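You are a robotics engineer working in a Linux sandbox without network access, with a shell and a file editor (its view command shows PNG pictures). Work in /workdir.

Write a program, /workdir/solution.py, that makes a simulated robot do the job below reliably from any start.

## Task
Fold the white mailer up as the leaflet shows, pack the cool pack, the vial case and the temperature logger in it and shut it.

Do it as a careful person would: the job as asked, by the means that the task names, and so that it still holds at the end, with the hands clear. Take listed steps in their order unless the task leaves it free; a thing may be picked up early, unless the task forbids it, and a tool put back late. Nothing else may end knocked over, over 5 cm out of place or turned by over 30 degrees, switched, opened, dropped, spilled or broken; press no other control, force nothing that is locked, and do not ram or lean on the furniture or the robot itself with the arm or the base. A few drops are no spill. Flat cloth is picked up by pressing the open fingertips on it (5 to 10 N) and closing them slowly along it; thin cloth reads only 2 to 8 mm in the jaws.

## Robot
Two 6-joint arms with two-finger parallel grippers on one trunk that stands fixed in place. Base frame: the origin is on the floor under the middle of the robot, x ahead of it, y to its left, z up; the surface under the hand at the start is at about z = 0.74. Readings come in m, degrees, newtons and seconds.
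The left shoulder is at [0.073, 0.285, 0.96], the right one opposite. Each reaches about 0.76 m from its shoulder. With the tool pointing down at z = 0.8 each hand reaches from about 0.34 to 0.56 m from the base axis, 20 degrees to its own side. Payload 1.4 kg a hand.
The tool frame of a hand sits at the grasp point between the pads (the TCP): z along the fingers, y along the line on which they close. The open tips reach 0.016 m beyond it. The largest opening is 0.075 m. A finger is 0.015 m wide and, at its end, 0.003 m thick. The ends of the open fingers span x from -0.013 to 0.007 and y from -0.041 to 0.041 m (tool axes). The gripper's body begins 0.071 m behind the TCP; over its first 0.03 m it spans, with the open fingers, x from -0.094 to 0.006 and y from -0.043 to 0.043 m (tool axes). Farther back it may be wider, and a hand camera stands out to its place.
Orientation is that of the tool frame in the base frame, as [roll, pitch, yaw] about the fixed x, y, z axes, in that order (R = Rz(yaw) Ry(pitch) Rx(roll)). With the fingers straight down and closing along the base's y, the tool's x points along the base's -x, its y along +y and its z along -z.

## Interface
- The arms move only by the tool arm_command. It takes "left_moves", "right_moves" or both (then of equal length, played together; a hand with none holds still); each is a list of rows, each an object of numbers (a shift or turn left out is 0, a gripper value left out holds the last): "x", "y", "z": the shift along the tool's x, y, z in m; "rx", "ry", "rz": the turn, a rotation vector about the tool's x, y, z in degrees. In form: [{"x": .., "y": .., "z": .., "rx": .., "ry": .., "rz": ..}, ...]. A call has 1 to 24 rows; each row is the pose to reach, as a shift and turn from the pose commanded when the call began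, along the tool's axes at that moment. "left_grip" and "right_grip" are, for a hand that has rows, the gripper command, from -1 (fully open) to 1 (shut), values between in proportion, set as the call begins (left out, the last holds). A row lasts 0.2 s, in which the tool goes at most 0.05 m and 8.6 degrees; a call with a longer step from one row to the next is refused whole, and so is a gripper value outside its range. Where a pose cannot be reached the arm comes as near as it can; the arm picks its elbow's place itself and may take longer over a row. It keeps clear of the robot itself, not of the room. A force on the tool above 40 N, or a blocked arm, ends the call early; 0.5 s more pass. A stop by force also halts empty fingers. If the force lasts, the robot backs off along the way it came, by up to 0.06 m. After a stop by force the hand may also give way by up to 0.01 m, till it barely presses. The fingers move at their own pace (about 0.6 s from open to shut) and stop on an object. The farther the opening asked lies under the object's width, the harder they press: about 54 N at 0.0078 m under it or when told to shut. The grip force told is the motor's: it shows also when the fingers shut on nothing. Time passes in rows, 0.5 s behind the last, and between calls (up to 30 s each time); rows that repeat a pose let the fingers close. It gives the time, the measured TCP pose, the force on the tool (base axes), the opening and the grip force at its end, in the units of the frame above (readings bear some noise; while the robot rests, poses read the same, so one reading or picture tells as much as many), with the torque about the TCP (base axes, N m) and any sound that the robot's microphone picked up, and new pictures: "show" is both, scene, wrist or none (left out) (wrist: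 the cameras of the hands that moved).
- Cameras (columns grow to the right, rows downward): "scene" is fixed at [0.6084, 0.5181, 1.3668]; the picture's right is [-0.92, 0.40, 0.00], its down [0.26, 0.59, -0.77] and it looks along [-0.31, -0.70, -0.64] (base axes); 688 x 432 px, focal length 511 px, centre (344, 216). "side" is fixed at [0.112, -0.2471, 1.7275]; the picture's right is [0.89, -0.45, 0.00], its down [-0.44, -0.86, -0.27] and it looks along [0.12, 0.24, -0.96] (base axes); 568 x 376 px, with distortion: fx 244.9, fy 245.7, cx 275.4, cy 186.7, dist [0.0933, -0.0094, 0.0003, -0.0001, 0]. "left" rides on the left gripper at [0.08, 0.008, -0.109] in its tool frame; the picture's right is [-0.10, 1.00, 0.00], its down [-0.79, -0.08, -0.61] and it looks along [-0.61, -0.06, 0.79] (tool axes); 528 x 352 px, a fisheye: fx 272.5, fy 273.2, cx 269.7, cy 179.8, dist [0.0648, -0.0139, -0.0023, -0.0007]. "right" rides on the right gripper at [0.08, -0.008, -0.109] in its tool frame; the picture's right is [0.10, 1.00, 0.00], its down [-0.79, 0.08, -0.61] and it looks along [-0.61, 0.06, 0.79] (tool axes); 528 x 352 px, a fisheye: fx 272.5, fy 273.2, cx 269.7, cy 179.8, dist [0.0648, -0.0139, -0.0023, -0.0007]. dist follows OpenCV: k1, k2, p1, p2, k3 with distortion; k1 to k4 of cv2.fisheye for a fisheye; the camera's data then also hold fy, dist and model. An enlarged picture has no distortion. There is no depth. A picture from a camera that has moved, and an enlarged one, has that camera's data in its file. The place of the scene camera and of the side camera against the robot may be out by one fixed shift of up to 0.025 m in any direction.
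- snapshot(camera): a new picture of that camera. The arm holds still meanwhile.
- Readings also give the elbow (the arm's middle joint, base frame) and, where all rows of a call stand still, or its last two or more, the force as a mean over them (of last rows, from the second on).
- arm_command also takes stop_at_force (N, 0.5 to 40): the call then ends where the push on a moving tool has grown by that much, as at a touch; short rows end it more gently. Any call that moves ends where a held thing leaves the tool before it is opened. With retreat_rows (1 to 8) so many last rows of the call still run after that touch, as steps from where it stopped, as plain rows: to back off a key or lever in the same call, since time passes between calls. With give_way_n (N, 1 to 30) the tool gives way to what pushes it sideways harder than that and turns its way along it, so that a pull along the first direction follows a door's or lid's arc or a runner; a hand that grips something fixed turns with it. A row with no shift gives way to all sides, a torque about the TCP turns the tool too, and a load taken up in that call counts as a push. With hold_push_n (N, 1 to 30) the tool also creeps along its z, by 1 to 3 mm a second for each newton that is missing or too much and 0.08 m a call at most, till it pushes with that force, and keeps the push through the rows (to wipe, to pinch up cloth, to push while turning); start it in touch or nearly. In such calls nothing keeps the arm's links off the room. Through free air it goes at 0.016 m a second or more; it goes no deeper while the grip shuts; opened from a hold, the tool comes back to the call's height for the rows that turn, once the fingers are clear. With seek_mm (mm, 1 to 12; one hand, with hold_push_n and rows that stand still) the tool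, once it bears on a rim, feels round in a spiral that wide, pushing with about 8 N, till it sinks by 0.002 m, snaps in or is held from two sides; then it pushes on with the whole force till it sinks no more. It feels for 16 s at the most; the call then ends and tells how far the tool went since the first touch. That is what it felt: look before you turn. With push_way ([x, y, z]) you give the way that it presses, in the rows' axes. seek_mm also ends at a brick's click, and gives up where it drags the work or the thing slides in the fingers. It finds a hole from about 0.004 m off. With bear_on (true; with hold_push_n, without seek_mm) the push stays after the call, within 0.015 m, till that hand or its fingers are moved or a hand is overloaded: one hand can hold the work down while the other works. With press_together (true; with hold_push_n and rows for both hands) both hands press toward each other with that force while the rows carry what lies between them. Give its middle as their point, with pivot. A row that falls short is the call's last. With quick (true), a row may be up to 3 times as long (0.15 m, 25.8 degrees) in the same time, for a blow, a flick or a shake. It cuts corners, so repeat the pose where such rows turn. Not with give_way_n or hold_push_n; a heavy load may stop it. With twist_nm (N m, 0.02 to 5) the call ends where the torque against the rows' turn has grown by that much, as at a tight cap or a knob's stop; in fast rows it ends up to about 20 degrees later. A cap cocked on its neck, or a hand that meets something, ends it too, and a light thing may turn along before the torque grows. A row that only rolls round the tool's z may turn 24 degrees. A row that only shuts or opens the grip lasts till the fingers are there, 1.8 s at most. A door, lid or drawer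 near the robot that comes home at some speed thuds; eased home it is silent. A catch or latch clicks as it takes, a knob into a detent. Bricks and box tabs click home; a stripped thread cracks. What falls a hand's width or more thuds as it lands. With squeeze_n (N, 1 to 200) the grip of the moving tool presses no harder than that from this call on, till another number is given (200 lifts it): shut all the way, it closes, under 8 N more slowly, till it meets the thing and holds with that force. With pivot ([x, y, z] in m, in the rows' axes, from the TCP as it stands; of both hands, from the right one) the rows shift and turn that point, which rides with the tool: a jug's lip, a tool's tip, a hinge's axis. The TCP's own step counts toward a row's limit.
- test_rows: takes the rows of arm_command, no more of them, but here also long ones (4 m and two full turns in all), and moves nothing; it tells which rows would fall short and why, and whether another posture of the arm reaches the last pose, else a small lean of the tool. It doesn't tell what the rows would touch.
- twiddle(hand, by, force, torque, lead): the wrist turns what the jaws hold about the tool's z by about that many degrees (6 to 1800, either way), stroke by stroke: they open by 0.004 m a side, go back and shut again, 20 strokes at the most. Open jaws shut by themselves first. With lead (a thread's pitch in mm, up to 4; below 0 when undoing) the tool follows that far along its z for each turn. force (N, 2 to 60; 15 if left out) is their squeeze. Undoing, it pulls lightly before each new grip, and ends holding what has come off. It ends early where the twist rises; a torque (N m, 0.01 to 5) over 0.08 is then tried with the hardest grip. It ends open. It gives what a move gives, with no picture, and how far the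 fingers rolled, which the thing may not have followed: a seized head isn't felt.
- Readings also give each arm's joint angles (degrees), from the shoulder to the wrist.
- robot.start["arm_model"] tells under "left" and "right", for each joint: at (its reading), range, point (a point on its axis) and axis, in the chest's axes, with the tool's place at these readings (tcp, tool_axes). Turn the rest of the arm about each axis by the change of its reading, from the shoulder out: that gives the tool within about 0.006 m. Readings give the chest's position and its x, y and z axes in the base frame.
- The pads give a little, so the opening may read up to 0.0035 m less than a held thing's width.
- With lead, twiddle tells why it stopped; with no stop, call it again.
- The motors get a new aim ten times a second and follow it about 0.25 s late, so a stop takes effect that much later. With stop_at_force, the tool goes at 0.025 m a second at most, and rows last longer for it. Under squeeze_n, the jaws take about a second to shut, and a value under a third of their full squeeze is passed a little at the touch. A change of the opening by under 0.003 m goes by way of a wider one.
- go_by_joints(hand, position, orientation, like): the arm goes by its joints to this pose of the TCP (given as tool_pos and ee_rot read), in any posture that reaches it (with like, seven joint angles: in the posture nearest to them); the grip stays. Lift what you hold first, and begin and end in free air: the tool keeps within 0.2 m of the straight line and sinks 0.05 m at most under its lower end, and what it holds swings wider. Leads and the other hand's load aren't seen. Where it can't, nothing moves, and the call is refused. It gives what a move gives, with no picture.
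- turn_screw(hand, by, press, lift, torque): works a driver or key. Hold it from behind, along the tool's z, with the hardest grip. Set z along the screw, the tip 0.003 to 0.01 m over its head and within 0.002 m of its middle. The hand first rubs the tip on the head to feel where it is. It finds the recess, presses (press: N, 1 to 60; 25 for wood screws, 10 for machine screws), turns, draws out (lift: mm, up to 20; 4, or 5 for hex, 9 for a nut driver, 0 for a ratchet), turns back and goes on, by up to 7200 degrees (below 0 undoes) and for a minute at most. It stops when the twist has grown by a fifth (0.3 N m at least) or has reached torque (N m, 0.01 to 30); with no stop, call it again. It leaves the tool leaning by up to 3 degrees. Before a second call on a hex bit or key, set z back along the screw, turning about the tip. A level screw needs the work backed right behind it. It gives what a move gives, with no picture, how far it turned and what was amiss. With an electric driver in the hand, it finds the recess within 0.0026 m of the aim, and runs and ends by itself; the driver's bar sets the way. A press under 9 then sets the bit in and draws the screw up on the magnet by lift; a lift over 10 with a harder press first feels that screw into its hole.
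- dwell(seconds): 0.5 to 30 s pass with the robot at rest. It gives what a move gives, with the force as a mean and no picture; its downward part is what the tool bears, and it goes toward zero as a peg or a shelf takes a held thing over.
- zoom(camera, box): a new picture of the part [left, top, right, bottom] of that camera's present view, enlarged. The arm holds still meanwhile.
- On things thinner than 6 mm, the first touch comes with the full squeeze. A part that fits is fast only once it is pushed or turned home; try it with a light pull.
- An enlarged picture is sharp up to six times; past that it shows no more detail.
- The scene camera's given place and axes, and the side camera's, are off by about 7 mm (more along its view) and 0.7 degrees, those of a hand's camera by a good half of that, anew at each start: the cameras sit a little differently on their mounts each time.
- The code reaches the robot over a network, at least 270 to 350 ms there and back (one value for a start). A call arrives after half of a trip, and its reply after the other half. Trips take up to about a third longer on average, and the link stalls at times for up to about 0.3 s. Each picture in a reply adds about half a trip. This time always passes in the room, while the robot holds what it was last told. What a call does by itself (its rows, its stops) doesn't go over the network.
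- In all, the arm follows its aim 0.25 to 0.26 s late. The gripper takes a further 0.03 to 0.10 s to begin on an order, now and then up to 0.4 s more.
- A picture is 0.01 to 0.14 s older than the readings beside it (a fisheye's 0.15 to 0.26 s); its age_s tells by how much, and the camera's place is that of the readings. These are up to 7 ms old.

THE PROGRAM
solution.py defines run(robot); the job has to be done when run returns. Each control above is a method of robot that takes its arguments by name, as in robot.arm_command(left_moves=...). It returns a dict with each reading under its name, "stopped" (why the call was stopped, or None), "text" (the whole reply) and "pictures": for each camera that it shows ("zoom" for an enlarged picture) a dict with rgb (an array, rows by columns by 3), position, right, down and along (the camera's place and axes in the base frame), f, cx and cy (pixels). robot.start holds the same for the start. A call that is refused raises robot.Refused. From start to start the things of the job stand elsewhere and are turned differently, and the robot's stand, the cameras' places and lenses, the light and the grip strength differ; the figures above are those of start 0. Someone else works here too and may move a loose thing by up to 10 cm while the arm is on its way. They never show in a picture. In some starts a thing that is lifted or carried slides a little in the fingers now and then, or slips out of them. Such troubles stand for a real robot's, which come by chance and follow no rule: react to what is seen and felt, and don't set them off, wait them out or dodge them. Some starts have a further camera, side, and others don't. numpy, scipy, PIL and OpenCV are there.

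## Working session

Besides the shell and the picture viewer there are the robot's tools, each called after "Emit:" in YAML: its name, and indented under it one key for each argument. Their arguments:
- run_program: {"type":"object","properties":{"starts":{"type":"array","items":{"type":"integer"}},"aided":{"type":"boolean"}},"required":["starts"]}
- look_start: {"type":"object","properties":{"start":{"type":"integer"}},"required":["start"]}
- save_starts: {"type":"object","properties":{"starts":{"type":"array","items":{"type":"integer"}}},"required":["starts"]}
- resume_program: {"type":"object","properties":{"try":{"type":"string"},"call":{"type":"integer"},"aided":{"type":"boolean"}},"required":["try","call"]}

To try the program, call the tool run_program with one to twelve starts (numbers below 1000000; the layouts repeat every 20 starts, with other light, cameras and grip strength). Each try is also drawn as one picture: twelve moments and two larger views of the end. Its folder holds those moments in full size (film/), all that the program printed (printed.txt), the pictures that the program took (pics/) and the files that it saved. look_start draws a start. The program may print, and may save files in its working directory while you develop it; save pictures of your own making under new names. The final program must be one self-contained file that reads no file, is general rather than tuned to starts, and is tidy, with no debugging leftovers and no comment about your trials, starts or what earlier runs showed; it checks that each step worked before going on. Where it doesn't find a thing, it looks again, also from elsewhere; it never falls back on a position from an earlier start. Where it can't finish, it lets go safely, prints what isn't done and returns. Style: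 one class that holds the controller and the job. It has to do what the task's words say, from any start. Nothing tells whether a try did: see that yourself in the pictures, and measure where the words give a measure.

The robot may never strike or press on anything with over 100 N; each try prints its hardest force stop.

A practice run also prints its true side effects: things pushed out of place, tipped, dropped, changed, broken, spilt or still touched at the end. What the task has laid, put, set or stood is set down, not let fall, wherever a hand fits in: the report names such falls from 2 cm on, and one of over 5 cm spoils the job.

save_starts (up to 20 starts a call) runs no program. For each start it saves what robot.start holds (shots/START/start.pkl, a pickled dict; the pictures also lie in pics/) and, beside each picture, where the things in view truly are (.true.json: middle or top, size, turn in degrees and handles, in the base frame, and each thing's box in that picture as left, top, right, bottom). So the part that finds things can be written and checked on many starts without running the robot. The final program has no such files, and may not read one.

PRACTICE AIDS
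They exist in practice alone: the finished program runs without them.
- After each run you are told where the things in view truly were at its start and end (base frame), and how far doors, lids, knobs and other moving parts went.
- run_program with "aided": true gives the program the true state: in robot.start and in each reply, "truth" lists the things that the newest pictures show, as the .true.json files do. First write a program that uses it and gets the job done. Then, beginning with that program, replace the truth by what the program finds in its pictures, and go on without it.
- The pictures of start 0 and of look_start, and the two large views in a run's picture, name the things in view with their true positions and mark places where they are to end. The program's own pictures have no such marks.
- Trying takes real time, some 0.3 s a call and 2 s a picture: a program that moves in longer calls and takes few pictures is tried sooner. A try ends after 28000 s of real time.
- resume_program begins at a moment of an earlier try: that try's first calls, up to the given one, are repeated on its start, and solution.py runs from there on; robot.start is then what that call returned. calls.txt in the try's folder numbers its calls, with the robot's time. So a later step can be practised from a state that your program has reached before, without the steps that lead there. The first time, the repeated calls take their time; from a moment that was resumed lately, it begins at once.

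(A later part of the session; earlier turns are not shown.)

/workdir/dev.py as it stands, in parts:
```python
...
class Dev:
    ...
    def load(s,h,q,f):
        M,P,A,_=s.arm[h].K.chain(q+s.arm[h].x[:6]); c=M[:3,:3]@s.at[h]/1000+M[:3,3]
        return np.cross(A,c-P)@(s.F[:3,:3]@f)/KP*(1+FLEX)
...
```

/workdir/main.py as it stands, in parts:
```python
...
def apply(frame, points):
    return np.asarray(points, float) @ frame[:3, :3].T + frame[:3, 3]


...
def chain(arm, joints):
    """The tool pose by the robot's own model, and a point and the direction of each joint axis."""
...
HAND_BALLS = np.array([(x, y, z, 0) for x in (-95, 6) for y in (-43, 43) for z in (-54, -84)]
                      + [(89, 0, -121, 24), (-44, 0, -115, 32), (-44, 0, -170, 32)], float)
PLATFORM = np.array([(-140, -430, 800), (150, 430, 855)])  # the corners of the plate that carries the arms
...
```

```bash
cd /workdir && grep -n "== 337" -A60 runs/063_start14/log.txt | cut -c1-200; grep -n "near\|item" runs/063_start14/log.txt | head -20; cat src/c_control.py | head -190
```

```text
402:== 337 look t=841.3 real=1140
403:== 337 lock_sides t=841.3 real=1140
404:== 337 end t=841.3 real=1140
405-338 slide:1301 l [ -7.5  88.7 118.1] e[ 0.5 -0.3  3.1] r [ -7.1  87.9 118.3] e[ 0.9 -1.1  3.3] |  
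406-339 slide:1302 l [-7.  88.4 79.8] e[ 1.  -0.6  2.8] r [-6.6 88.1 80.1] e[ 1.4 -0.9  3.1] |  
407-340 slide:1303 l [-8.6 90.7 64. ] e[-0.6  1.7 -1. ] F[ 0.  0. -7.] r [-7.  88.5 65.6] e[ 1.  -0.5  0.6] F[ 0. -0. -7.] |  
408-341 slide:1310 l [-23.6  91.4  62. ] e[-4.8  2.3 -3. ] F[-3.5  0.  -7. ] r [-22.5  90.2  63.5] e[-3.2  1.2 -1.5] F[-3.5 -0.  -7. ] | Li=99 dp[-8.  -1.1  0.1]
409-342 slide:1312 l [-23.3  92.4 103.8] e[ 0.2  1.  -3.1] r [-21.8  91.4 105.4] e[ 0.7  1.2 -3.1] |  dp[-8.  -0.8  0.2]
410-343 look:1043 l [-44.7 113.9 147.2] e[-0.8  0.1 -2.1] w74 r [-42.8 113.9 149.6] e[ 1.1 -0.   0.3] w75 |  dp[ 3.1 -0.8  0.3]
411-  look [398.3  -0.5   0.2] err [ 0.2  0.3 -0.1] sh 0.65 2s F=88 B=85 Lfe=90 Lbe=90 Lo=90 Lt=86/80 Li=94/99 Rfe=90 Rbe=90 Rw=11 Ro=89 Rt=86/80 Ri=94/99 amiss ['B', 'Lo', 'Rbe']
412-== 343 look t=859.5 real=1160
413-344 pick:1139 r [-60.2 277.2 160.5] e[-0.9 -2.1  0.5] w75 |  
414-345 pick:1139 r [-59.7 277.7 160.4] e[-0.3 -1.6  0.4] w75 |  
415-346 travel:1113 l [-188.7  353.1   75.4] e[ 1.9  0.  -1.1] w74 |  
416-  item cool pack [189.7 370.7  80.5] err [-2.5  5.3  2.1]
417-347 pick:1151 l [-202.3  366.9   47.6] e[ 4.8 -5.   8. ] w74 |   left hand out of reach, approached as far as the arm can: row 2 (row 2: the arm would meet the robot's body; short by 0.008 m and 0
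418-  clear_hands the left hand fell short of its pose
419-348 try_to:1243 l [-201.3  367.4   47.1] e[ 0.  0. -0.] w74 |  
420-349 try_to:1243 l [-195.2  365.   119.4] e[-3.7  2.1 -3.2] w74 |  
421-350 look:1043 l [-46.9 116.8 147. ] e[-3.4  2.7 -2.3] w74 r [-42.6 114.1 149.8] e[1.7 0.4 0.5] w75 |  
422-  look [397.8  -0.4   0.3] err [-0.3  0.4  0. ] sh 0.63 2s F=89 B=85 Lfe=90 Lbe=90 Lo=90 Lt=86/80 Li=94/99 Rfe=90 Rbe=90 Rw=12 Ro=89 Rt=86/80 Ri=94/99 amiss ['B', 'Lo', 'Rbe']
423-== 351 look t=882.5 real=1184
424-352 pick:1139 r [-60.  277.4 159.9] e[-0.5 -1.9 -0.1] w75 |  
425-353 pick:1139 r [-59.5 277.3 159.8] e[-0.  -1.9 -0.2] w75 |  
426-354 travel:1113 l [-193.1  373.2   73.1] e[ 2.   0.5 -0.2] w74 |  
427-  item cool pack [189.1 368.9  78.5] err [-3.1  3.5  0.1]
428-355 pick:1151 l [-199.3  370.6   62.9] e[ 7.2  0.1 26.6] w74 |   left hand out of reach, approached as far as the arm can: row 1 (row 1: the arm would meet the robot's body; short by 0.005 m and 0
429-  clear_hands the left hand fell short of its pose
430-356 try_to:1243 l [-197.5  372.1   61.3] e[-0.4 -0.3  0.1] w74 |  
431-357 try_to:1243 l [-193.2  378.2  136.1] e[-3.1 -2.2 -4.3] w74 |  
432-358 look:1043 l [-46.2 116.7 146.8] e[-3.   2.5 -2.5] w74 r [-43.9 114.7 148.8] e[ 0.6  1.1 -0.5] w75 |  
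433-  look [397.6  -0.6   0.2] err [-0.5  0.2 -0.1] sh 0.62 4s F=89 B=85 Lfe=90 Lbe=90 Lo=90 Lt=86/80 Li=94/99 Rfe=90 Rbe=90 Rw=12 Ro=90 Rt=86/80 Ri=94/99 amiss ['B', 'Lo', 'Lt', 'Li', 'Rbe', 'Ro']
434-== 359 look t=904.5 real=1211
435-360 pick:1139 r [-58.7 276.8 161.1] e[ 0.1 -2.4  1.1] w75 |  
436-361 pick:1139 r [-58.1 276.9 161.5] e[ 0.6 -2.3  1.5] w75 |  
437-362 travel:1113 l [-192.1  371.6   75.1] e[1.  0.2 0.5] w74 |  
438-  item cool pack [189.1 368.9  78.5] err [-3.1  3.5  0.1]
439-  clear_hands None
440-363 try_to:1243 l [-192.2  371.6   75.2] e[-0.1  0.   0. ] w74 |  
441-364 try_to:1243 l [-184.1  378.6  152.2] e[-1.  -1.8 -1.6] w74 |  
442-365 tour:947 l [-108.   151.8  198.8] e[-0.9  0.8 -1.2] w74 r [-107.2  149.1  200.4] e[1.  0.1 0.4] w75 |  
443-  item cool pack None err None
444-  clear_hands None
445-366 tour:947 l [-18.2 140.3 170.3] e[-1.2 -0.3  0.3] w74 r [-18.2 138.3 171.1] e[-0.  -1.   1.1] w75 |  
446-367 tour:947 l [ 22.5 198.4 218.2] e[-0.7 -2.  -1.8] w74 r [ 21.5 197.2 219.7] e[-0.1 -2.4 -0.3] w75 |  
447-368 tour:947 l [  4.4 289.5 191.2] e[ 0.9 -1.1  1.2] w74 r [  3.8 287.3 192.3] e[ 2.6 -2.1  2.3] w75 |  
448-  item cool pack [191.3 369.5  79.9] err [-1.   4.1  1.5]
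449-369 pick:1139 r [-58.3 280.8 159.1] e[ 0.4  1.6 -0.9] w75 |  
450-370 travel:1113 l [-189.3  372.9   75.6] e[1.6 0.5 1. ] w74 |  
451-  item cool pack [191.3 369.5  79.9] err [-1.   4.1  1.5]
452-  clear_hands None
453-371 try_to:1243 l [-189.3  372.6   75.7] e[ 0.  -0.3  0. ] w74 |  
454-372 try_to:1243 l [-180.7  380.6  150.8] e[-0.4 -1.2 -3.5] w74 |  
455-373 tour:947 l [-108.5  151.7  199. ] e[-1.5  0.7 -1. ] w74 r [-107.5  149.3  197.7] e[ 0.7  0.3 -2.3] w75 |  
456-  item cool pack None err None
457-  clear_hands None
458-374 tour:947 l [-18.1 140.6 171.2] e[-1.   0.   1.2] w74 r [-18.9 139.8 171.5] e[-0.7  0.5  1.5] w75 |  
459-375 tour:947 l [ 21.9 198.9 216.5] e[-1.3 -1.5 -3.5] w74 r [ 22.  197.5 218.5] e[ 0.4 -2.1 -1.5] w75 |  
460-376 tour:947 l [  5.2 289.5 191.4] e[ 1.6 -1.1  1.4] w74 r [  3.9 286.9 192.2] e[ 2.6 -2.5  2.2] w75 |  
461-  item cool pack [190.6 368.9  79.6] err [-1.6  3.5  1.2]
462-377 pick:1139 r [-57.9 280.5 159.4] e[ 0.9  1.3 -0.6] w75 |  
463-378 travel:1113 l [-189.5  372.1   74.9] e[2.1 0.4 0.3] w74 |  
464-  item cool pack [190.6 368.9  79.6] err [-1.6  3.5  1.2]
13:  item cool pack [191.9 371.   79.6] err [-1.7  4.5  1. ]
14:  item vial case [ 336.3 -278.6   24.9] err [-1.8  1.1 -1.6]
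15:  item temperature logger [ 332.3 -403.9  145.9] err [ 0.2 -7.2 -0.6]
16:near 145.0 far 540.0 left 495.0
19:  item vial case [ 341.5 -280.6   26.7] err [ 3.4 -0.9  0.2]
30:  item vial case [ 445.7 -414.4  163.6] err [ 2.7 -5.8  0.1]
416:  item cool pack [189.7 370.7  80.5] err [-2.5  5.3  2.1]
427:  item cool pack [189.1 368.9  78.5] err [-3.1  3.5  0.1]
438:  item cool pack [189.1 368.9  78.5] err [-3.1  3.5  0.1]
443:  item cool pack None err None
448:  item cool pack [191.3 369.5  79.9] err [-1.   4.1  1.5]
451:  item cool pack [191.3 369.5  79.9] err [-1.   4.1  1.5]
456:  item cool pack None err None
461:  item cool pack [190.6 368.9  79.6] err [-1.6  3.5  1.2]
464:  item cool pack [190.6 368.9  79.6] err [-1.6  3.5  1.2]
469:  item cool pack None err None
474:  item cool pack [189.6 369.2  78.4] err [-2.6  3.8  0. ]
477:  item cool pack [189.6 369.2  78.4] err [-2.6  3.8  0. ]
482:  item cool pack None err None
487:  item cool pack [190.3 369.7  79.9] err [-1.9  4.3  1.5]


# ---------------------------------------------------------------- the controller and the job

WORLD = on_table((0, 0, 0))
WORK_X = 395.0  # both hands reach every fold while the base's middle lies here
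MAP_STEP = 5.0
MAP_X, MAP_Y = np.arange(100, 900, MAP_STEP), np.arange(-600, 600, MAP_STEP)
NO_PUSH = np.zeros(3)
LEAFLET_LEAN = 22
HOVER, CARRY = 65.0, 28.0  # heights for looking at a thing and for carrying it over the others
ITEM_SQUEEZE = 20
SLIDE_PUSH = 7.0
# Fingertip places over the table, with the tool's z and x: for an overview, and leaning as the folds do.
SURVEY = (((290, 150, 200), tilt(0, 0), -U),
          ((380, 140, 170), tilt(0, 8), V),
          ((420, 200, 220), tilt(14, 0), -U),
          ((400, 290, 190), tilt(0, -10), -U * 0.3 - V),
          ((330, 130, 120), tilt(0, 20), V - U))
SEARCH = (((270, 330, 170), tilt(0, 0), -U),
          ((330, 380, 190), tilt(0, -12), -V),
          ((500, 340, 180), tilt(22, 0), -U),
          ((480, 160, 180), tilt(20, 10), V - U))
CLOSE_UPS = (((350, 140, 70), tilt(0, 0), -U),
             ((400, 120, 90), tilt(28, 40), -U),
             ((440, 130, 70), tilt(0, 52), -U),
             ((370, 110, 80), tilt(5, 35), V),
             ((340, 120, 80), tilt(28, 18), V))
# Where the hands' cameras watch the mailer from, what they aim at, and the share of its edges that has to be found.
LOOKOUTS = (((-130, 200, 235), (10, 60, 22), 0.45), ((-185, 150, 250), (10, 50, 40), 0.4),
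            ((-70, 270, 270), (15, 50, 30), 0.3))


def hovering(tool):
    """The pose above a grasp from which the camera sees the thing and what lies round it."""
    return pose(HOVER * UP - 45 * tool[:3, 2] * (1, 1, 0)) @ tool


def distances(shapes):
    """For each spot of the map, how far it is from the hulls of these sets of points."""
    clear = np.ones((len(MAP_X), len(MAP_Y)), np.uint8)
    for shape in shapes:
        cells = np.round((shape[:, [1, 0]] - [MAP_Y[0], MAP_X[0]]) / MAP_STEP).astype(np.int32)
        cv2.fillConvexPoly(clear, cv2.convexHull(cells), 0)
    return MAP_STEP * cv2.distanceTransform(clear, cv2.DIST_L2, 5)


def margin(name, place, area):
    """How far a thing that lies at this place keeps out of an area, given as a map of distances."""
    cells = (item_corners(ITEMS[name].size, place)[:, :2] - [MAP_X[0], MAP_Y[0]]) / MAP_STEP
    cells = np.clip(np.round(cells).astype(int), 0, np.array(area.shape) - 1)
    return area[cells[:, 0], cells[:, 1]].min()


class Packer:
    """Drives both arms and does the job. A step that fails raises RuntimeError."""

    def __init__(self, robot):
        self.robot = robot
        self.reply = robot.start
        self.arms = {hand: make_arm(robot.start, hand) for hand in HANDS}
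        for hand, arm in self.arms.items():
            arm.rest = solve_joints(arm, pose((380, 300 * SIDE[hand], 830), axes(-UP, -U)), arm.joints)[0]
        self.place = np.zeros(3)  # x, y and yaw of the mailer
        self.angles = dict.fromkeys(HINGES, 0.0)
        self.items = {}  # x, y and yaw of each thing that lies on the table
        self.blank_sightings = []  # a list of camera poses for each place in which the flat blank has lain
        self.fingertips = {hand: [] for hand in HANDS}
        self.room, self.near, self.far, self.left = None, -np.inf, np.inf, np.inf  # the free table
        self.packed = set()
        self.adrift = set(HANDS)
        self.load = None  # hand, name and grasp while a thing is carried
        self.attempt = 0  # how often the present step has been tried
        self.clicked = False  # whether a tab was heard to go home

    # ------------------------------------------------------------ moving

    @property
    def box(self):
        return on_table(self.place)

    def way(self, hand, position, z, x, force=NO_PUSH, finger=None, width=0.0, frame=None):
        """A waypoint of the fingertips in the mailer's frame, mirrored so that v > 0 is the hand's own side.

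        With finger, it is the pad of the finger on that side that is placed, for jaws open by width.
        """
        frame = self.box if frame is None else frame
        mirror = np.array([1, SIDE[hand], 1])
        rotation = axes(mirror * z, mirror * x)
        across = 0 if finger is None else np.sign(rotation[:, 1] @ (mirror * finger)) * width / 2
        point = FINGERTIP + across * V
        return Way(frame @ pose(mirror * position - rotation @ point, rotation),
                   frame[:3, :3] @ (mirror * force), point)

    def measured(self, hand):
        arm, joints = self.arms[hand], read_joints(self.reply, hand)
        return tool_pose(arm, joints - FLEX * (arm.sent - joints))

    def tip(self, hand, tool=None):
        """Where the last waypoint's point has got to, or lies for this tool pose, in the mirrored mailer frame."""
        tool = self.measured(hand) if tool is None else tool
        return unapply(self.box, apply(tool, self.arms[hand].way.point)) * [1, SIDE[hand], 1]

    def opening(self, hand):
        return 1000 * self.reply[hand + "_gripper_width"]

    def softness(self, hand, direction):
        """By how many mm the pushing point gives way along a direction for each newton."""
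        arm = self.arms[hand]
        direction = self.box[:3, :3] @ (direction * [1, SIDE[hand], 1])
        return np.sum((levers(arm, arm.joints, arm.way.point) @ direction) ** 2 * (1 + FLEX) / STIFFNESS)

    def plan(self, paths, step, twist, hold):
        """Cuts the hands' paths into rows; a row holds waypoint, joints and command of each hand."""
        now, rows = {hand: self.arms[hand].way for hand in paths}, []
        for leg in range(max(map(len, paths.values()))):
            goal, count = {hand: path[min(leg, len(path) - 1)] for hand, path in paths.items()}, 1
            for hand in paths:
                distance, angle = apart(now[hand].pose, goal[hand].pose)
                load = np.linalg.norm(now[hand].force - goal[hand].force)
                count = max(count, int(np.ceil(max((distance + 4 * load) / step, (angle + 1.3 * load) / twist))))
            rows += [{hand: between(now[hand], goal[hand], (k + 1) / count) for hand in paths} for k in range(count)]
            now = goal
        for hand in paths:
            arm = self.arms[hand]
            joints = arm.joints
            for row in rows:
                way = row[hand]
                joints, miss = solve_joints(arm, way.pose, joints)
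                if miss > 8 or spare_turn(arm, joints) < -8:
                    raise RuntimeError(f"the {hand} hand can't reach that far")
                give = levers(arm, joints + arm.errors[:6], way.point) @ way.force * (1 + FLEX) / STIFFNESS
                row[hand] = way, joints, np.clip(joints + give, *(arm.limits + [0.01, -0.01]).T)
        return rows + [rows[-1]] * hold

    def next_rows(self, rows):
        """Takes one call's rows from the list, with more put in where the command would step too far."""
        sent, taken = {hand: self.arms[hand].sent for hand in rows[0]}, []
        while rows and len(taken) < 24:
            row = rows[0]
            steps = [apart(*(chain(self.arms[hand], joints)[0] for joints in (sent[hand], row[hand][2])))
                     for hand in row]
            excess = np.max(np.array(steps) / [48, 8.3])
            if excess > 1:
                row = {hand: (way, joints, sent[hand] + (goal - sent[hand]) * 0.85 / excess)
                       for hand, (way, joints, goal) in row.items()}
            else:
                rows.pop(0)
            taken.append(row)
            sent = {hand: row[hand][2] for hand in row}
        return taken

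    def send(self, rows, options):
        moves = {}
        for hand in rows[0]:
            arm = self.arms[hand]
            origin = np.linalg.inv(chain(arm, arm.sent)[0])
            shifts = [origin @ chain(arm, row[hand][2])[0] for row in rows]
            moves[hand + "_moves"] = [
                dict(zip(("x", "y", "z", "rx", "ry", "rz"),
                         np.r_[shift[:3, 3] / 1000, np.degrees(rotvec(shift[:3, :3]))].tolist())) for shift in shifts]
        self.reply = self.robot.arm_command(**moves, **options)
        self.clicked |= "click" in str(self.reply.get("heard"))
        for hand, (way, joints, sent) in rows[-1].items():
            self.arms[hand].way, self.arms[hand].joints, self.arms[hand].sent = way, joints, sent

    def play(self, paths, widths=None, step=30, twist=7, hold=0, show=None, **options):
        """Moves the hands along their paths together. The jaws set out for their widths at the start."""
        rows = self.plan(paths, step, twist, hold)
        for hand, width in (widths or {}).items():
            self.arms[hand].width = width
            options[hand + "_grip"] = float(np.clip(1 - 2 * width / OPEN, -1, 1))
        restarts = 0
        while rows:
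            taken = self.next_rows(rows)
            self.send(taken, {**options, "show": show} if show and not rows else options)
            stopped = self.reply["stopped"]
            short = [hand for hand in paths if f"{hand} hand out of reach" in self.reply["text"]]
            for hand in HANDS if stopped else short:
                self.arms[hand].sent = read_joints(self.reply, hand)
                self.adrift.add(hand)
            if stopped and "left the tool" in stopped and not self.load and restarts < 3:
                restarts += 1  # springy card sets this stop off as well
                rows = taken[int(stopped.split("row ")[1].split()[0]) - 1:] + rows
                for hand in set(HANDS) - set(paths):
                    self.play({hand: [self.arms[hand].way]})
            elif stopped or short:
                for hand in HANDS if stopped else short:
                    arm = self.arms[hand]
                    arm.joints, arm.way = arm.sent, Way(self.measured(hand), NO_PUSH, arm.way.point)
```

```bash
cd /workdir && sed -n 190,372p src/c_control.py; sed -n 1,130p src/a_base.py
```

```text
                    arm.joints, arm.way = arm.sent, Way(self.measured(hand), NO_PUSH, arm.way.point)
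                raise RuntimeError(stopped or f"the {short[0]} hand fell short of its pose")

    def anchor(self):
        """Commands the poses that are read, since a stop leaves the commands that all shifts count from unknown."""
        for hand in HANDS:
            if hand in self.adrift:
                self.arms[hand].sent = read_joints(self.reply, hand)
                self.reply = self.robot.go_by_joints(
                    hand=hand, position=list(self.reply[hand + "_tool_pos"]), orientation=list(self.reply[hand + "_ee_rot"]),
                    like=list(self.reply[hand + "_joint angles"]))
                self.adrift.remove(hand)

    def move(self, hand, *path, width=None, **options):
        self.play({hand: path}, None if width is None else {hand: width}, **options)

    def shifted(self, hand, shift, way=None):
        """The hand's waypoint without its push, shifted in the base frame."""
        way = way or self.arms[hand].way
        return Way(pose(shift) @ way.pose, NO_PUSH, way.point)

    def settle(self, hand, way, along=(1, 1, 1), within=0.7):
        """Goes to a waypoint and makes up for what friction leaves along these axes."""
        self.move(hand, way, hold=1)
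        for _ in range(2):
            miss = (apply(way.pose, way.point) - apply(self.measured(hand), way.point)) * along
            if np.linalg.norm(miss) > within:
                self.move(hand, self.shifted(hand, 0.8 * miss)._replace(force=way.force), hold=1)

    def lifting(self, hand, height):
        return [self.shifted(hand, 0 * UP), self.shifted(hand, height * UP)]

    def nearby(self, nearest):
        """A frame at the mailer, or as near to it as leaves both hands room, square to the robot."""
        return on_table((*np.clip(self.place[:2], (nearest, -130), (430, 70)), 0))

    def home(self, hand):
        return self.way(hand, (-70, 250, 150), -UP, V - U, frame=self.nearby(370))

    # ------------------------------------------------------------ looking

    def aimed(self, hand, eye, target):
        """The waypoint at which the hand's camera sits at eye and sees the target above the fingers."""
        rotation = axes(np.array(target, float) - eye, -UP) @ turn(V, np.radians(21))
        return self.way(hand, eye + rotation @ (-81, 0, 125), rotation[:, 2], rotation[:, 0], frame=self.nearby(290))

    def view(self, hand):
        arm, joints = self.arms[hand], read_joints(self.reply, hand)
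        return make_view(self.reply["pictures"][hand], hand, joints, tool_pose(arm, joints) @ camera_mount(arm))

    def take_views(self, paths):
        self.play(paths, dict.fromkeys(paths, OPEN), step=45, twist=8, hold=2, show="wrist")
        views = [self.view(hand) for hand in paths]
        self.anchor()
        return views

    def tour(self, stops):
        """Pictures of both hands from each of these fingertip places and leans over the table."""
        return [view for position, z, x in stops for view in
                self.take_views({hand: [self.way(hand, position, z, x, frame=WORLD)] for hand in HANDS})]

    def sight_blank(self, view, place):
        """The camera's pose against the flat blank, with a matrix that weighs an error in that pose."""
        place, _ = search_mailer([view], place, self.angles, 40, 9)
        fit = fit_mailer([view], place, self.angles, 1e-3, {}, (20, 6), (10, 8, 6, 4, 3, 3, 2, 2))
        if fit.met < 50 or fit.share < 0.5:
            return None
        spread = 0.2 * fit.covariance[3:, 3:] + np.diag([0.8] * 3 + [0.17] * 3) ** 2
        return SimpleNamespace(hand=view.hand, joints=view.joints, weight=np.linalg.inv(np.linalg.cholesky(spread)),
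                               camera=np.linalg.inv(on_table(place)) @ fit.cameras[0])

    def calibrate(self, views):
        """Fits the errors of both arms, and the blank's place, to all pictures of the flat blank, if it's seen."""
        sightings = [s for s in (self.sight_blank(view, self.place) for view in views) if s]
        if min(sum(s.hand == hand for s in sightings) for hand in HANDS) < 2:
            return False
        self.blank_sightings.append((self.place, sightings))
        tips = {}
        for view in views:
            guesses = project(view, fingertip_points(), self.arms[view.hand].mount)
            self.fingertips[view.hand].append([find_fingertip(view, guess) for guess in guesses])
            tips[view.hand] = sight_lines(view, np.ma.median(np.ma.masked_invalid(self.fingertips[view.hand]), 0)
                                          .filled(np.nan))
        count = len(ARM_SPREAD)

        def misses(x):
            result = []
            for hand, errors in zip(HANDS, x[:2 * count].reshape(2, -1)):
                self.arms[hand].errors = errors * ARM_SPREAD
                lines = unapply(camera_mount(self.arms[hand]), fingertip_points())
                lines /= np.linalg.norm(lines, axis=1, keepdims=True)
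                result += [errors, np.nan_to_num(lines - tips[hand]).ravel() / 0.001]
            for place, (_, group) in zip(x[2 * count:].reshape(-1, 3), self.blank_sightings):
                for seen in group:
                    arm = self.arms[seen.hand]
                    miss = np.linalg.inv(on_table(place) @ seen.camera) @ tool_pose(arm, seen.joints) @ camera_mount(arm)
                    miss = seen.weight @ np.r_[miss[:3, 3], np.degrees(rotvec(miss[:3, :3]))]
                    result.append(miss / (1 + miss @ miss / 40) ** 0.25)
            return np.concatenate(result)

        first = [self.arms[hand].errors / ARM_SPREAD for hand in HANDS] + [place for place, _ in self.blank_sightings]
        best = least_squares(misses, np.concatenate(first), method="lm", ftol=1e-4).x
        misses(best)
        self.place = best[-3:]
        for view in views:
            view.camera = tool_pose(self.arms[view.hand], view.joints) @ camera_mount(self.arms[view.hand])
        for arm in self.arms.values():
            arm.way = arm.way._replace(pose=tool_pose(arm, arm.joints))
        return True

    def find_items(self, views, names):
        """Takes for each thing the sighting that most views agree on."""
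        for name in names:
            sightings = [s for view in views for s in sight_item(view, ITEMS[name]) if s.place[1] < self.left]
            if sightings:
                weights = np.array([1 / (1 + s.miss ** 2) / s.distance ** 2 for s in sightings])
                places = np.array([s.place for s in sightings])
                agree = np.linalg.norm(places[:, None, :2] - places[:, :2], axis=2) < 25
                self.items[name] = places[np.argmax(agree @ weights + weights)]

    def map_table(self, views):
        """Maps how much free table there is round each spot, and where it ends in front, behind and on the left."""
        cells = grid(MAP_X, MAP_Y, [TABLE]).reshape(len(MAP_X), len(MAP_Y), 3)
        free = np.any([sample(view.card, project(view, cells)) < -0.5 for view in views], 0)
        covered = panel_at(unapply(self.box, cells)) >= 0
        for place in self.items.values():
            covered |= np.linalg.norm(cells[..., :2] - place[:2], axis=2) < 45
        free = (free | cv2.dilate(covered.astype(np.uint8), np.ones((5, 5))).astype(bool)).astype(np.uint8)
        free = cv2.morphologyEx(free, cv2.MORPH_CLOSE, np.ones((3, 3)))
        barred = MAP_X[free[:, np.abs(MAP_Y) < 140].mean(1) < 0.85]
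        self.near = barred[barred < self.place[0]].max(initial=MAP_X[0])
        self.far = barred[barred > self.place[0] + 100].min(initial=MAP_X[-1])
        barred = MAP_Y[free[(MAP_X > max(self.near + 20, 230)) & (MAP_X < self.far - 20)].mean(0) < 0.88]
        self.left = barred[barred > 330].min(initial=MAP_Y[-1])
        free[:, MAP_Y >= self.left - 15] = 0
        self.room = MAP_STEP * cv2.distanceTransform(np.pad(free, 1), cv2.DIST_L2, 5)[1:-1, 1:-1]

    def survey(self):
        """Finds the blank, the things and the free table, and calibrates the arms."""
        self.anchor()
        views = []
        for stops in (SURVEY, SEARCH):
            views += self.tour(stops)
            self.place, _ = search_mailer(views[:4] if stops is SURVEY else views, (400, 0, 0), self.angles, 260, 180)
            if self.calibrate(views):
                break
        else:
            raise RuntimeError("the flat mailer can't be found")
        self.find_items(views, ITEMS)
        self.map_table(views)

    def look(self, expected=None):
        """Finds the mailer's place and shape. The expected angles are tried beside those last seen."""
        views, expected = [], expected or {}
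        for eye, target, share in LOOKOUTS:
            views += self.take_views({hand: [self.aimed(hand, eye, target)] for hand in HANDS})
            fit = self.fit_state(views, expected)
            if fit.share > share:
                self.place, self.angles = fit.place, fit.angles
                for hand, wall in itertools.product(filter(self.is_locked, HANDS), WALLS):
                    self.angles[f"{hand} {wall} ear"] = 90.0  # hidden inside the wall
                self.packed |= {name for name, item in ITEMS.items() if any(self.is_inside(view, item) for view in views)}
                return
            expected = {**self.angles, **expected}
        raise RuntimeError("the mailer's shape can't be made out")

    def is_inside(self, view, item):
        """Whether the picture shows a thing between the finished side walls."""
        outlines = [unapply(self.box, on_level(view, outline, 3 + item.size[2]))[:, :2].astype(np.float32)
                    for outline in colour_patches(view, item)]
        return all(map(self.is_locked, HANDS)) and any(
            (np.abs(outline).max(0) < (62, 92)).all() and cv2.contourArea(cv2.convexHull(outline)) > 400
            for outline in outlines)

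    def fit_state(self, views, expected):
        for view in views[-2:]:
            add_evidence(view, self.place, self.near, self.far)
        guesses = [self.angles, {**self.angles, **expected}]
        if all(abs(self.angles[name] - angle) < 20 for name, angle in expected.items()):
            guesses.pop()
        fixed = {f"{hand} {part}" for hand in filter(self.is_locked, HANDS) for part in LOCKED_SIDE if part != "wall"}
        return max((fit_shape(views, self.place, guess, expected, fixed) for guess in guesses),
                   key=lambda fit: fit.score)
"""Folds a flat mailer box, packs three things in it and shuts it.

Lengths are in mm, forces in N, angles in degrees (joint angles in radians). The mailer's frame has its
origin in the middle of the base, with u toward the lid, v to the left and w up.

Both arms are calibrated against the flat blank with their own cameras. A model of the hinged card is
fitted to new pictures before and after each step. Pushes come from the softness of the joints: the
command is laid beyond the contact by as much as gives the wanted force.
"""
import itertools
from collections import namedtuple
from types import SimpleNamespace

import cv2
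import numpy as np
from scipy.optimize import least_squares
from scipy.spatial.transform import Rotation

HANDS = ("left", "right")
SIDE = {"left": 1, "right": -1}
OTHER = {"left": "right", "right": "left"}
WALLS = ("back", "front")
U, V, UP = np.eye(3)
TABLE = 740.0  # the calibration puts the table top at this height
OPEN = 75.0
FINGERTIP = np.array([-1, 0, 16.0])  # the middle of the shut fingers' end, in tool axes

JOINTS = [0, 1, 3, 4, 5, 6]  # the third reading is no joint
STIFFNESS = np.array([80, 80, 80, 10, 10, 10]) * 1000.0  # N mm per radian
FLEX = np.array([0.03, 0.03, 0.03, 0.13, 0.13, 0.13])  # share of a joint's give that its reading misses
DROOP = np.array([0, 12, 12, 85, 60, 0]) * 1e-6  # unread bend under the hand's weight, per mm of lever
# Spread of an arm's errors: joint zeros, shift and turn of its base, shift and turn of its camera, droop.
ARM_SPREAD = np.r_[[0.01] * 3, [0.04] * 3, [3] * 3, [0.006] * 3, 3, 3, 6, [0.007] * 3, 0.3]

Way = namedtuple("Way", "pose force point")  # tool pose, push, and the tool's point that pushes
Panel = namedtuple("Panel", "parent hinge outward outline")


# ---------------------------------------------------------------- geometry

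def cos(angle):
    return np.cos(np.radians(angle))


def sin(angle):
    return np.sin(np.radians(angle))


def ray(angle):
    return np.array([cos(angle), sin(angle)])


def unit(vector):
    return np.asarray(vector, float) / np.linalg.norm(vector)


def turn(axis, radians):
    k = np.array([[0, -axis[2], axis[1]], [axis[2], 0, -axis[0]], [-axis[1], axis[0], 0]])
    return np.eye(3) + np.sin(radians) * k + (1 - np.cos(radians)) * k @ k


def rotvec(rotation):
    return Rotation.from_matrix(rotation).as_rotvec()


def pose(position, rotation=np.eye(3)):
    result = np.eye(4)
    result[:3, :3], result[:3, 3] = rotation, position
    return result


def small_pose(six):
    return pose(six[:3], Rotation.from_rotvec(six[3:]).as_matrix())


def on_table(place):
    """The pose of a thing at (x, y, yaw)."""
    return pose((place[0], place[1], TABLE), turn(UP, np.radians(place[2])))


def apply(frame, points):
    return np.asarray(points, float) @ frame[:3, :3].T + frame[:3, 3]


def unapply(frame, points):
    return (np.asarray(points, float) - frame[:3, 3]) @ frame[:3, :3]


def axes(z, x):
    """The orientation with this z axis and with its x axis as near to x as can be."""
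    z = unit(z)
    x = unit(x - z * (z @ x))
    return np.stack([x, np.cross(z, x), z], 1)


def tilt(front=0.0, out=0.0):
    """The direction of fingers whose hand leans toward the robot and to its own side."""
    return np.array([np.tan(np.radians(front)), -np.tan(np.radians(out)), -1.0])


def apart(a, b):
    """Distance and angle between two poses."""
    return np.linalg.norm(a[:3, 3] - b[:3, 3]), np.degrees(np.linalg.norm(rotvec(a[:3, :3].T @ b[:3, :3])))


def between(a, b, share):
    rotation = Rotation.from_rotvec(share * rotvec(a.pose[:3, :3].T @ b.pose[:3, :3])).as_matrix()
    position, force, point = (p + (q - p) * share for p, q in
                              ((a.pose[:3, 3], b.pose[:3, 3]), (a.force, b.force), (a.point, b.point)))
    return Way(pose(position, a.pose[:3, :3] @ rotation), force, point)


def grid(*ranges):
    return np.stack(np.meshgrid(*ranges, indexing="ij"), -1).reshape(-1, len(ranges))


# ---------------------------------------------------------------- arms

def make_arm(start, hand):
    model = start["arm_model"][hand]
    chest = 1000 * np.array([0, 0, start["chest position"][2]])
    arm = SimpleNamespace(
        zero=np.radians(model["at"])[JOINTS], limits=np.radians(model["range"])[JOINTS],
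        points=1000 * np.array(model["point"])[JOINTS] + chest, axes=[unit(model["axis"][j]) for j in JOINTS],
        tool=pose(1000 * np.array(model["tcp"]) + chest, axes(model["tool_axes"][2], model["tool_axes"][0])),
        errors=np.zeros(len(ARM_SPREAD)), width=OPEN)
    arm.sent = arm.joints = read_joints(start, hand)
    picture = start["pictures"][hand]
    camera = pose(1000 * np.array(picture["position"]), axes(picture["along"], picture["right"]))
    arm.mount = np.linalg.inv(chain(arm, arm.joints)[0]) @ camera
```

```bash
cd /workdir && sed -n 130,299p src/a_base.py | grep -n "HAND_BALLS\|PLATFORM\|ERECTED" -A4 | head -50; grep -n "PACKING_LEAN\|def any_grasps\|def packing_grasps\|def make_grasp\|SLOTS" -A9 src/b_*.py | head -90; cat g2.py
```

```text
73:HAND_BALLS = np.array([(x, y, z, 0) for x in (-95, 6) for y in (-43, 43) for z in (-54, -84)]
74-                      + [(89, 0, -121, 24), (-44, 0, -115, 32), (-44, 0, -170, 32)], float)
75:PLATFORM = np.array([(-140, -430, 800), (150, 430, 855)])  # the corners of the plate that carries the arms
76-
77-
78-# ---------------------------------------------------------------- the mailer's shape
79-
--
111:ERECTED = np.array([[(-55, -97, 0), (55, 97, 62)], [(45, -133, 62), (80, 133, 215)]])  # blocks round tray and lid
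112-
113-
114-def panel_raster():
115-    raster = np.zeros((600, 600), np.uint8)
src/b_course.py:35:SLOTS = {"cool pack": (38, 38, 7), "vial case": (-18, -4, 0), "temperature logger": (-52, -52, -8)}
src/b_course.py-36-# Shutting the lid: its angle from flat, the tuck flap's angle, the front finger's distance from the flap's crease,
src/b_course.py-37-# and whether the rear finger bears on the lid's back. Once the flap is bent enough, the hand turns with the lid.
src/b_course.py-38-SHUTTING = ((86, 55, 40, False), (95, 64, 40, False), (105, 73, 40, False), (115, 80, 39, False), (123, 86, 38, False),
src/b_course.py-39-            (130, 93, 36, True), (136, 103, 34, True), (141, 111, 32, True), (144, 114, 31.5, True),
src/b_course.py-40-            (148, 114, 31.5, True), (152, 114, 31.5, True), (157, 114, 31.5, True))
src/b_course.py-41-# Pressing it home with the rear finger: the lid's angle, the hand's lean, the jaws' width and the push.
src/b_course.py-42-PRESSING = ((161, 20, 47, 4.5), (166, 11, 55, 4.5), (171, 4, 64, 5), (180, 4, 72, 7), (180, 4, 72, 12))
src/b_course.py-43-
src/b_course.py-44-
--
src/b_vision.py:267:PACKING_LEAN = 30  # keeps the hand clear of the upright lid
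src/b_vision.py-268-COMPASS = ray(np.arange(0, 360, 15.0))
src/b_vision.py-269-
src/b_vision.py-270-
src/b_vision.py-271-def item_corners(size, place, lift=0.0):
src/b_vision.py-272-    return apply(on_table(place), grid([-0.5, 0.5], [-0.5, 0.5], [0, 1]) * size + lift * UP)
src/b_vision.py-273-
src/b_vision.py-274-
src/b_vision.py-275-def colour_patches(view, item):
src/b_vision.py-276-    """The outlines of the patches that have an item's colour."""
--
src/b_vision.py:307:def make_grasp(name, yaw, lean=PACKING_LEAN, roll=0, skew=0):
src/b_vision.py-308-    """The tool's pose against a thing that it holds by its sides, and the widths that go with it."""
src/b_vision.py-309-    rotation = turn(UP, np.radians(yaw + skew)) @ axes(tilt(lean, roll), -U)
src/b_vision.py-310-    length, width = ITEMS[name].size[[1, 0] if yaw % 180 else [0, 1]]
src/b_vision.py-311-    opening = min(OPEN, width + 26 + abs(skew) / 2)
src/b_vision.py-312-    height = 3 + 6.5 * abs(sin(lean)) + width / 2 * abs(sin(roll))
src/b_vision.py-313-    return SimpleNamespace(tool=pose(height * UP - rotation @ FINGERTIP, rotation), width=width, opening=opening, yaw=yaw)
src/b_vision.py-314-
src/b_vision.py-315-
src/b_vision.py:316:def packing_grasps(name):
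src/b_vision.py-317-    return [make_grasp(name, yaw) for yaw in (0, 180)]
src/b_vision.py-318-
src/b_vision.py-319-
src/b_vision.py:320:def any_grasps(name):
src/b_vision.py-321-    """All grasps of a thing, the surest first."""
src/b_vision.py-322-    yaws = (0, 180, 90, 270) if ITEMS[name].size[0] < OPEN - 12 else (0, 180)
src/b_vision.py:323:    choices = itertools.product(yaws, (PACKING_LEAN, 15, 0, 42, -12), (0, -7, 7, -14, 14), (0, -12, 12, -24, 24))
src/b_vision.py-324-    return [make_grasp(name, *choice) for choice in
src/b_vision.py:325:            sorted(choices, key=lambda c: c[0] % 180 / 60 + abs(c[1] - PACKING_LEAN) / 60 + abs(c[2]) / 8 + abs(c[3]) / 12)]
import pickle,sys,numpy as np,cv2
from main import *
run=sys.argv[1]; ns=eval(sys.argv[2]); S=pickle.load(open(f'runs/{run}/shots.pkl','rb')); ims=[]
for s in S:
    if s['n'] in ns and (len(sys.argv)<4 or s['hand']==sys.argv[3]):
        v=make_view(s['picture'],s['hand'],s['joints'],s['camera']); im=s['picture']['rgb'][...,::-1].copy()
        for n,it in ITEMS.items():
            for o in colour_patches(v,it): cv2.polylines(im,[o.astype(np.int32)],True,(0,0,255),1)
            print(s['n'],s['hand'],n,[(np.round(x.place),round(x.miss,1)) for x in sight_item(v,it)],len(colour_patches(v,it)))
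        ims.append(im)
while len(ims)%2: ims.append(0*ims[0])
cv2.imwrite('v/a.jpg',np.vstack([np.hstack(ims[i:i+2]) for i in range(0,len(ims),2)]))
```

```bash
cd /workdir && grep -n "def sight_item" -B32 -A45 src/b_vision.py; grep -n "^347 \|^355 " runs/063_start14/log.txt
```

```text
251-        jumped = {name for name in HINGES if abs(angles[name] - before[name]) > 10}
252-        if not jumped and (doubtful | fixed).issuperset(fit.amiss):
253-            break
254-        doubtful |= {*fit.amiss, *(PANELS[name].parent for name in fit.amiss)}
255-        if jumped:
256-            place, _ = search_mailer(views, place, angles, 40, 9)
257-    fit.score = agreement(views, place, angles)
258-    return fit
259-
260-
261-# ---------------------------------------------------------------- finding the things to pack
262-
263-ITEMS = {  # length, width and height; range of hue
264-    "cool pack": SimpleNamespace(size=np.array([72, 44, 17.0]), hue=(97, 114)),
265-    "vial case": SimpleNamespace(size=np.array([70, 36, 18.0]), hue=(18, 32)),
266-    "temperature logger": SimpleNamespace(size=np.array([58, 28, 16.0]), hue=(5, 16))}
267-PACKING_LEAN = 30  # keeps the hand clear of the upright lid
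268-COMPASS = ray(np.arange(0, 360, 15.0))
269-
270-
271-def item_corners(size, place, lift=0.0):
272-    return apply(on_table(place), grid([-0.5, 0.5], [-0.5, 0.5], [0, 1]) * size + lift * UP)
273-
274-
275-def colour_patches(view, item):
276-    """The outlines of the patches that have an item's colour."""
277-    mask = cv2.inRange(view.hsv, (item.hue[0], 115, 35), (item.hue[1], 255, 255))
278-    mask = cv2.morphologyEx(mask, cv2.MORPH_CLOSE, np.ones((5, 5)))
279-    outlines = cv2.findContours(mask, cv2.RETR_EXTERNAL, cv2.CHAIN_APPROX_NONE)[0]
280-    return [outline[:, 0].astype(float) for outline in outlines if cv2.contourArea(cv2.convexHull(outline)) > 60]
281-
282-
283:def sight_item(view, item):
284-    """Fits the item's block to each patch of its colour that the picture's edge cuts little or not at all."""
285-    sightings = []
286-    for outline in colour_patches(view, item):
287-        centre = on_level(view, outline.mean(0), item.size[2] / 2)
288-        distance = np.linalg.norm(centre - view.camera[:3, 3])
289-        extent = (outline @ COMPASS).max(0) + 0.5
290-        on_edge = outline[np.minimum(outline, view.red.shape[::-1] - outline).min(1) < 3]
291-        whole = (on_edge @ COMPASS).max(0, initial=-np.inf) < extent - 2
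292-        if distance > (800 if whole.all() else 250) or whole.sum() < 9:
293-            continue
294-
295-        def misses(place):
296-            excess = (project(view, item_corners(item.size, place)) @ COMPASS).max(0) - extent
297-            return np.where(whole, excess, np.minimum(excess, 0))
298-
299-        fit = min((least_squares(misses, [*centre[:2], yaw], max_nfev=20) for yaw in (0, 60, 120)),
300-                  key=lambda result: result.cost)
301-        miss = np.sqrt(np.mean(fit.fun ** 2)) * distance / view.focal[0]
302-        if miss < 4:
303-            sightings.append(SimpleNamespace(place=fit.x, miss=miss, distance=distance))
304-    return sightings
305-
306-
307-def make_grasp(name, yaw, lean=PACKING_LEAN, roll=0, skew=0):
308-    """The tool's pose against a thing that it holds by its sides, and the widths that go with it."""
309-    rotation = turn(UP, np.radians(yaw + skew)) @ axes(tilt(lean, roll), -U)
310-    length, width = ITEMS[name].size[[1, 0] if yaw % 180 else [0, 1]]
311-    opening = min(OPEN, width + 26 + abs(skew) / 2)
312-    height = 3 + 6.5 * abs(sin(lean)) + width / 2 * abs(sin(roll))
313-    return SimpleNamespace(tool=pose(height * UP - rotation @ FINGERTIP, rotation), width=width, opening=opening, yaw=yaw)
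314-
315-
316-def packing_grasps(name):
317-    return [make_grasp(name, yaw) for yaw in (0, 180)]
318-
319-
320-def any_grasps(name):
321-    """All grasps of a thing, the surest first."""
322-    yaws = (0, 180, 90, 270) if ITEMS[name].size[0] < OPEN - 12 else (0, 180)
323-    choices = itertools.product(yaws, (PACKING_LEAN, 15, 0, 42, -12), (0, -7, 7, -14, 14), (0, -12, 12, -24, 24))
324-    return [make_grasp(name, *choice) for choice in
325-            sorted(choices, key=lambda c: c[0] % 180 / 60 + abs(c[1] - PACKING_LEAN) / 60 + abs(c[2]) / 8 + abs(c[3]) / 12)]
417:347 pick:1151 l [-202.3  366.9   47.6] e[ 4.8 -5.   8. ] w74 |   left hand out of reach, approached as far as the arm can: row 2 (row 2: the arm would meet the robot's body; short by 0.008 m and 0.0 degrees)
428:355 pick:1151 l [-199.3  370.6   62.9] e[ 7.2  0.1 26.6] w74 |   left hand out of reach, approached as far as the arm can: row 1 (row 1: the arm would meet the robot's body; short by 0.005 m and 0.0 degrees)
```

```bash
cd /workdir && python g2.py 063_start14 "[346,362,370,378]" left && cat > /tmp/a.py <<'E'
import sys; sys.path.insert(0,'/workdir')
import pickle,numpy as np
from main import *
np.set_printoptions(precision=1,suppress=True,linewidth=200)
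st=pickle.load(open('/workdir/runs/063_start14/state.pkl','rb'))[343]
arm=st['arms']['left']
D=pickle.load(open('/workdir/runs/063_start14/data.pkl','rb'))
for d in D:
    if d[0] in(346,347,355) and d[1]=='left':
        for nm,j in (('sent',d[2]),('read',d[3])):
            T=chain(arm,j)[0]; b=apply(T,HAND_BALLS[:,:3])
            print(d[0],nm,np.degrees(j),T[:3,3],T[:3,2],T[:3,0]); 
            print('  plate',np.linalg.norm(b-np.clip(b,*PLATFORM),axis=1)-HAND_BALLS[:,3]); print('  axis',np.linalg.norm(b[:,:2]-[60,300],axis=1)-HAND_BALLS[:,3], b[:,2])
            print('  chain',[np.round(p) for p in chain(arm,j)[1]] if len(chain(arm,j))>1 else '')
E
python /tmp/a.py; sed -n 130,205p src/a_base.py
```

```text
346 left cool pack [(array([190., 371.,  80.]), np.float64(2.0))] 2
346 left vial case [] 2
346 left temperature logger [] 1
362 left cool pack [] 1
362 left vial case [] 0
362 left temperature logger [] 0
370 left cool pack [] 1
370 left vial case [] 0
370 left temperature logger [] 0
378 left cool pack [] 1
378 left vial case [] 0
378 left temperature logger [] 0
346 sent [ -3.    4.  139.5  54.7 117.4 101.8] [223.4 347.1 830.2] [-0.3  0.4 -0.8] [ 0.1 -0.9 -0.5]
  plate [134.2 154.5  86.3 113.  131.3 144.1  56.4  78.5  99.3 107.8 152.7]
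  axis [240.4 242.4 160.7 160.8 222.8 230.5 139.7 148.6 200.9 164.6 178.3] [913.3 938.6 931.8 957.1 863.6 888.9 882.1 907.4 888.5 948.9 995.3]
  chain [array([ 60., 300., 919.]), array([ 80., 301., 960.]), array([  98.,  302., 1223.]), array([ 292.,  312., 1062.]), array([307., 313., 980.]), array([258., 327., 962.])]
346 read [ -3.2   4.2 139.4  54.2 117.3 101.3] [225.  347.3 829.3] [-0.3  0.4 -0.8] [ 0.1 -0.9 -0.5]
  plate [135.3 155.3  85.9 112.6 132.7 145.2  57.2  78.9 100.1 108.2 152.8]
  axis [242.  244.  162.3 162.4 224.2 231.8 141.  149.8 201.6 165.9 179.4] [912.1 937.5 930.5 955.9 862.8 888.2 881.2 906.6 888.2 948.  994.6]
  chain [array([ 60., 300., 919.]), array([ 80., 301., 960.]), array([  99.,  302., 1223.]), array([ 293.,  313., 1062.]), array([308., 314., 979.]), array([260., 327., 962.])]
347 sent [ -9.2   7.8 146.8  41.1 119.1  96.2] [206.3 366.9 793.3] [-0.3  0.4 -0.8] [ 0.1 -0.9 -0.5]
  plate [105.2 121.5  45.6  72.3 114.3 123.6  33.1  45.1  79.9  71.9 114.5]
  axis [235.8 236.3 159.7 157.6 210.  216.5 126.1 133.1 179.9 153.  164.2] [876.5 901.7 895.1 920.3 826.5 851.8 845.1 870.4 851.2 911.9 958.2]
  chain [array([ 60., 300., 919.]), array([ 80., 303., 960.]), array([ 115.,  309., 1222.]), array([ 272.,  334., 1026.]), array([290., 337., 944.]), array([242., 347., 925.])]
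347 read [ -7.9   7.1 144.9  44.1 118.4  97.6] [212.3 362.3 800.9] [-0.3  0.4 -0.8] [ 0.1 -0.9 -0.5]
  plate [112.2 129.5  54.5  81.2 120.2 129.5  38.9  53.4  85.9  80.8 123.9]
  axis [238.  239.  160.8 159.3 214.8 221.6 130.9 138.5 186.9 157.2 169. ] [883.8 909.1 902.2 927.6 834.3 859.7 852.8 878.1 859.5 919.6 966.1]
  chain [array([ 60., 300., 919.]), array([ 80., 303., 960.]), array([ 112.,  307., 1222.]), array([ 278.,  330., 1034.]), array([296., 333., 952.]), array([247., 343., 933.])]
355 sent [-32.2   9.6 144.1  36.8  98.5  59.5] [201.9 374.4 791.3] [-0.2  0.  -1. ] [ 0. -1. -0.]
  plate [112.  118.8  42.8  55.5 106.3 113.6  22.7  40.6  71.8  60.5 105.4]
  axis [257.9 262.6 200.7 204.  207.6 214.  130.6 136.2 148.  171.6 181.4] [837.  866.2 856.9 886.1 833.7 862.8 853.6 882.8 906.  904.6 958.1]
  chain [array([ 60., 300., 919.]), array([ 77., 311., 960.]), array([ 114.,  334., 1220.]), array([ 251.,  421., 1027.]), array([273., 434., 947.]), array([232., 414., 920.])]
355 read [-31.8   5.7 140.4  44.   98.   61. ] [211.4 376.3 816.5] [-0.2  0.  -1. ] [ 0. -1. -0.]
  plate [119.8 131.   54.6  75.9 115.5 126.6  39.3  65.   94.8  81.7 129.5]
  axis [265.1 269.7 205.6 208.8 217.2 223.2 138.9 144.4 157.7 178.9 188.4] [863.  892.2 881.9 911.1 859.5 888.7 878.4 907.6 931.3 930.1 983.8]
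  chain [array([ 60., 300., 919.]), array([ 77., 310., 960.]), array([  99.,  324., 1223.]), array([ 258.,  423., 1053.]), array([280., 436., 973.]), array([239., 417., 946.])]
    arm.mount = np.linalg.inv(chain(arm, arm.joints)[0]) @ camera
    arm.way = Way(tool_pose(arm, arm.joints), np.zeros(3), np.zeros(3))
    return arm


def read_joints(reply, hand):
    return np.radians(reply[hand + "_joint angles"])[JOINTS]


def chain(arm, joints):
    """The tool pose by the robot's own model, and a point and the direction of each joint axis."""
    frame, points, directions = np.eye(4), [], []
    for point, axis, angle in zip(arm.points, arm.axes, joints - arm.zero):
        points.append(apply(frame, point))
        directions.append(frame[:3, :3] @ axis)
        rotation = turn(axis, angle)
        frame = frame @ pose(point - rotation @ point, rotation)
    return frame @ arm.tool, np.array(points), np.array(directions)


def levers(arm, joints, point):
    """How a point of the tool moves for each joint, per radian."""
    tool, points, directions = chain(arm, joints)
    return np.cross(directions, apply(tool, point) - points)


def unread(arm, joints):
    """What the joints are truly turned by beyond their readings."""
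    return arm.errors[:6] - (1 + arm.errors[18]) * DROOP * levers(arm, joints, (-40, 0, -110))[:, 2]


def tool_pose(arm, joints):
    return small_pose(arm.errors[6:12]) @ chain(arm, joints + unread(arm, joints))[0]


def camera_mount(arm):
    return arm.mount @ small_pose(arm.errors[12:18])


def solve_joints(arm, goal, seed):
    """The readings at which the tool truly has this pose, and by how much they miss it."""
    goal = np.linalg.inv(small_pose(arm.errors[6:12])) @ goal
    joints = seed + unread(arm, seed)
    for _ in range(25):
        tool, points, directions = chain(arm, joints)
        miss = np.r_[goal[:3, 3] - tool[:3, 3], 200 * rotvec(goal[:3, :3] @ tool[:3, :3].T)]
        if np.linalg.norm(miss) < 0.02:
            break
        jacobian = np.vstack([np.cross(directions, tool[:3, 3] - points).T, 200 * directions.T])
        step = np.linalg.solve(jacobian.T @ jacobian + 10 * np.eye(6), jacobian.T @ miss)
        joints = joints + step * min(1, 0.3 / np.abs(step).max())
        joints[2] = max(joints[2], 0.5)  # keeps the elbow bent
    return joints - unread(arm, joints - arm.errors[:6]), np.linalg.norm(miss)


def spare_turn(arm, joints):
    """How far the joints are from the nearest of their limits."""
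    return np.degrees(min((joints - arm.limits[:, 0]).min(), (arm.limits[:, 1] - joints).min()))


def finger_points():
    """Points on the shut fingers, in tool axes from their tip."""
    points = []
    for back in np.arange(0, 70, 2.0):
        thick = np.interp(back, [0, 28, 68], [3, 7, 24])
        for x in np.linspace(np.interp(back, [0, 50, 60, 70], [-7, -52, -69, -94]), 6, 12):
            points += [(x, thick, -back), (x, -thick, -back)]
    return np.array(points)


FINGERS = finger_points()
# Balls round the hand in tool axes: the rail's corners, the camera and the wrist.
HAND_BALLS = np.array([(x, y, z, 0) for x in (-95, 6) for y in (-43, 43) for z in (-54, -84)]
                      + [(89, 0, -121, 24), (-44, 0, -115, 32), (-44, 0, -170, 32)], float)
PLATFORM = np.array([(-140, -430, 800), (150, 430, 855)])  # the corners of the plate that carries the arms
```

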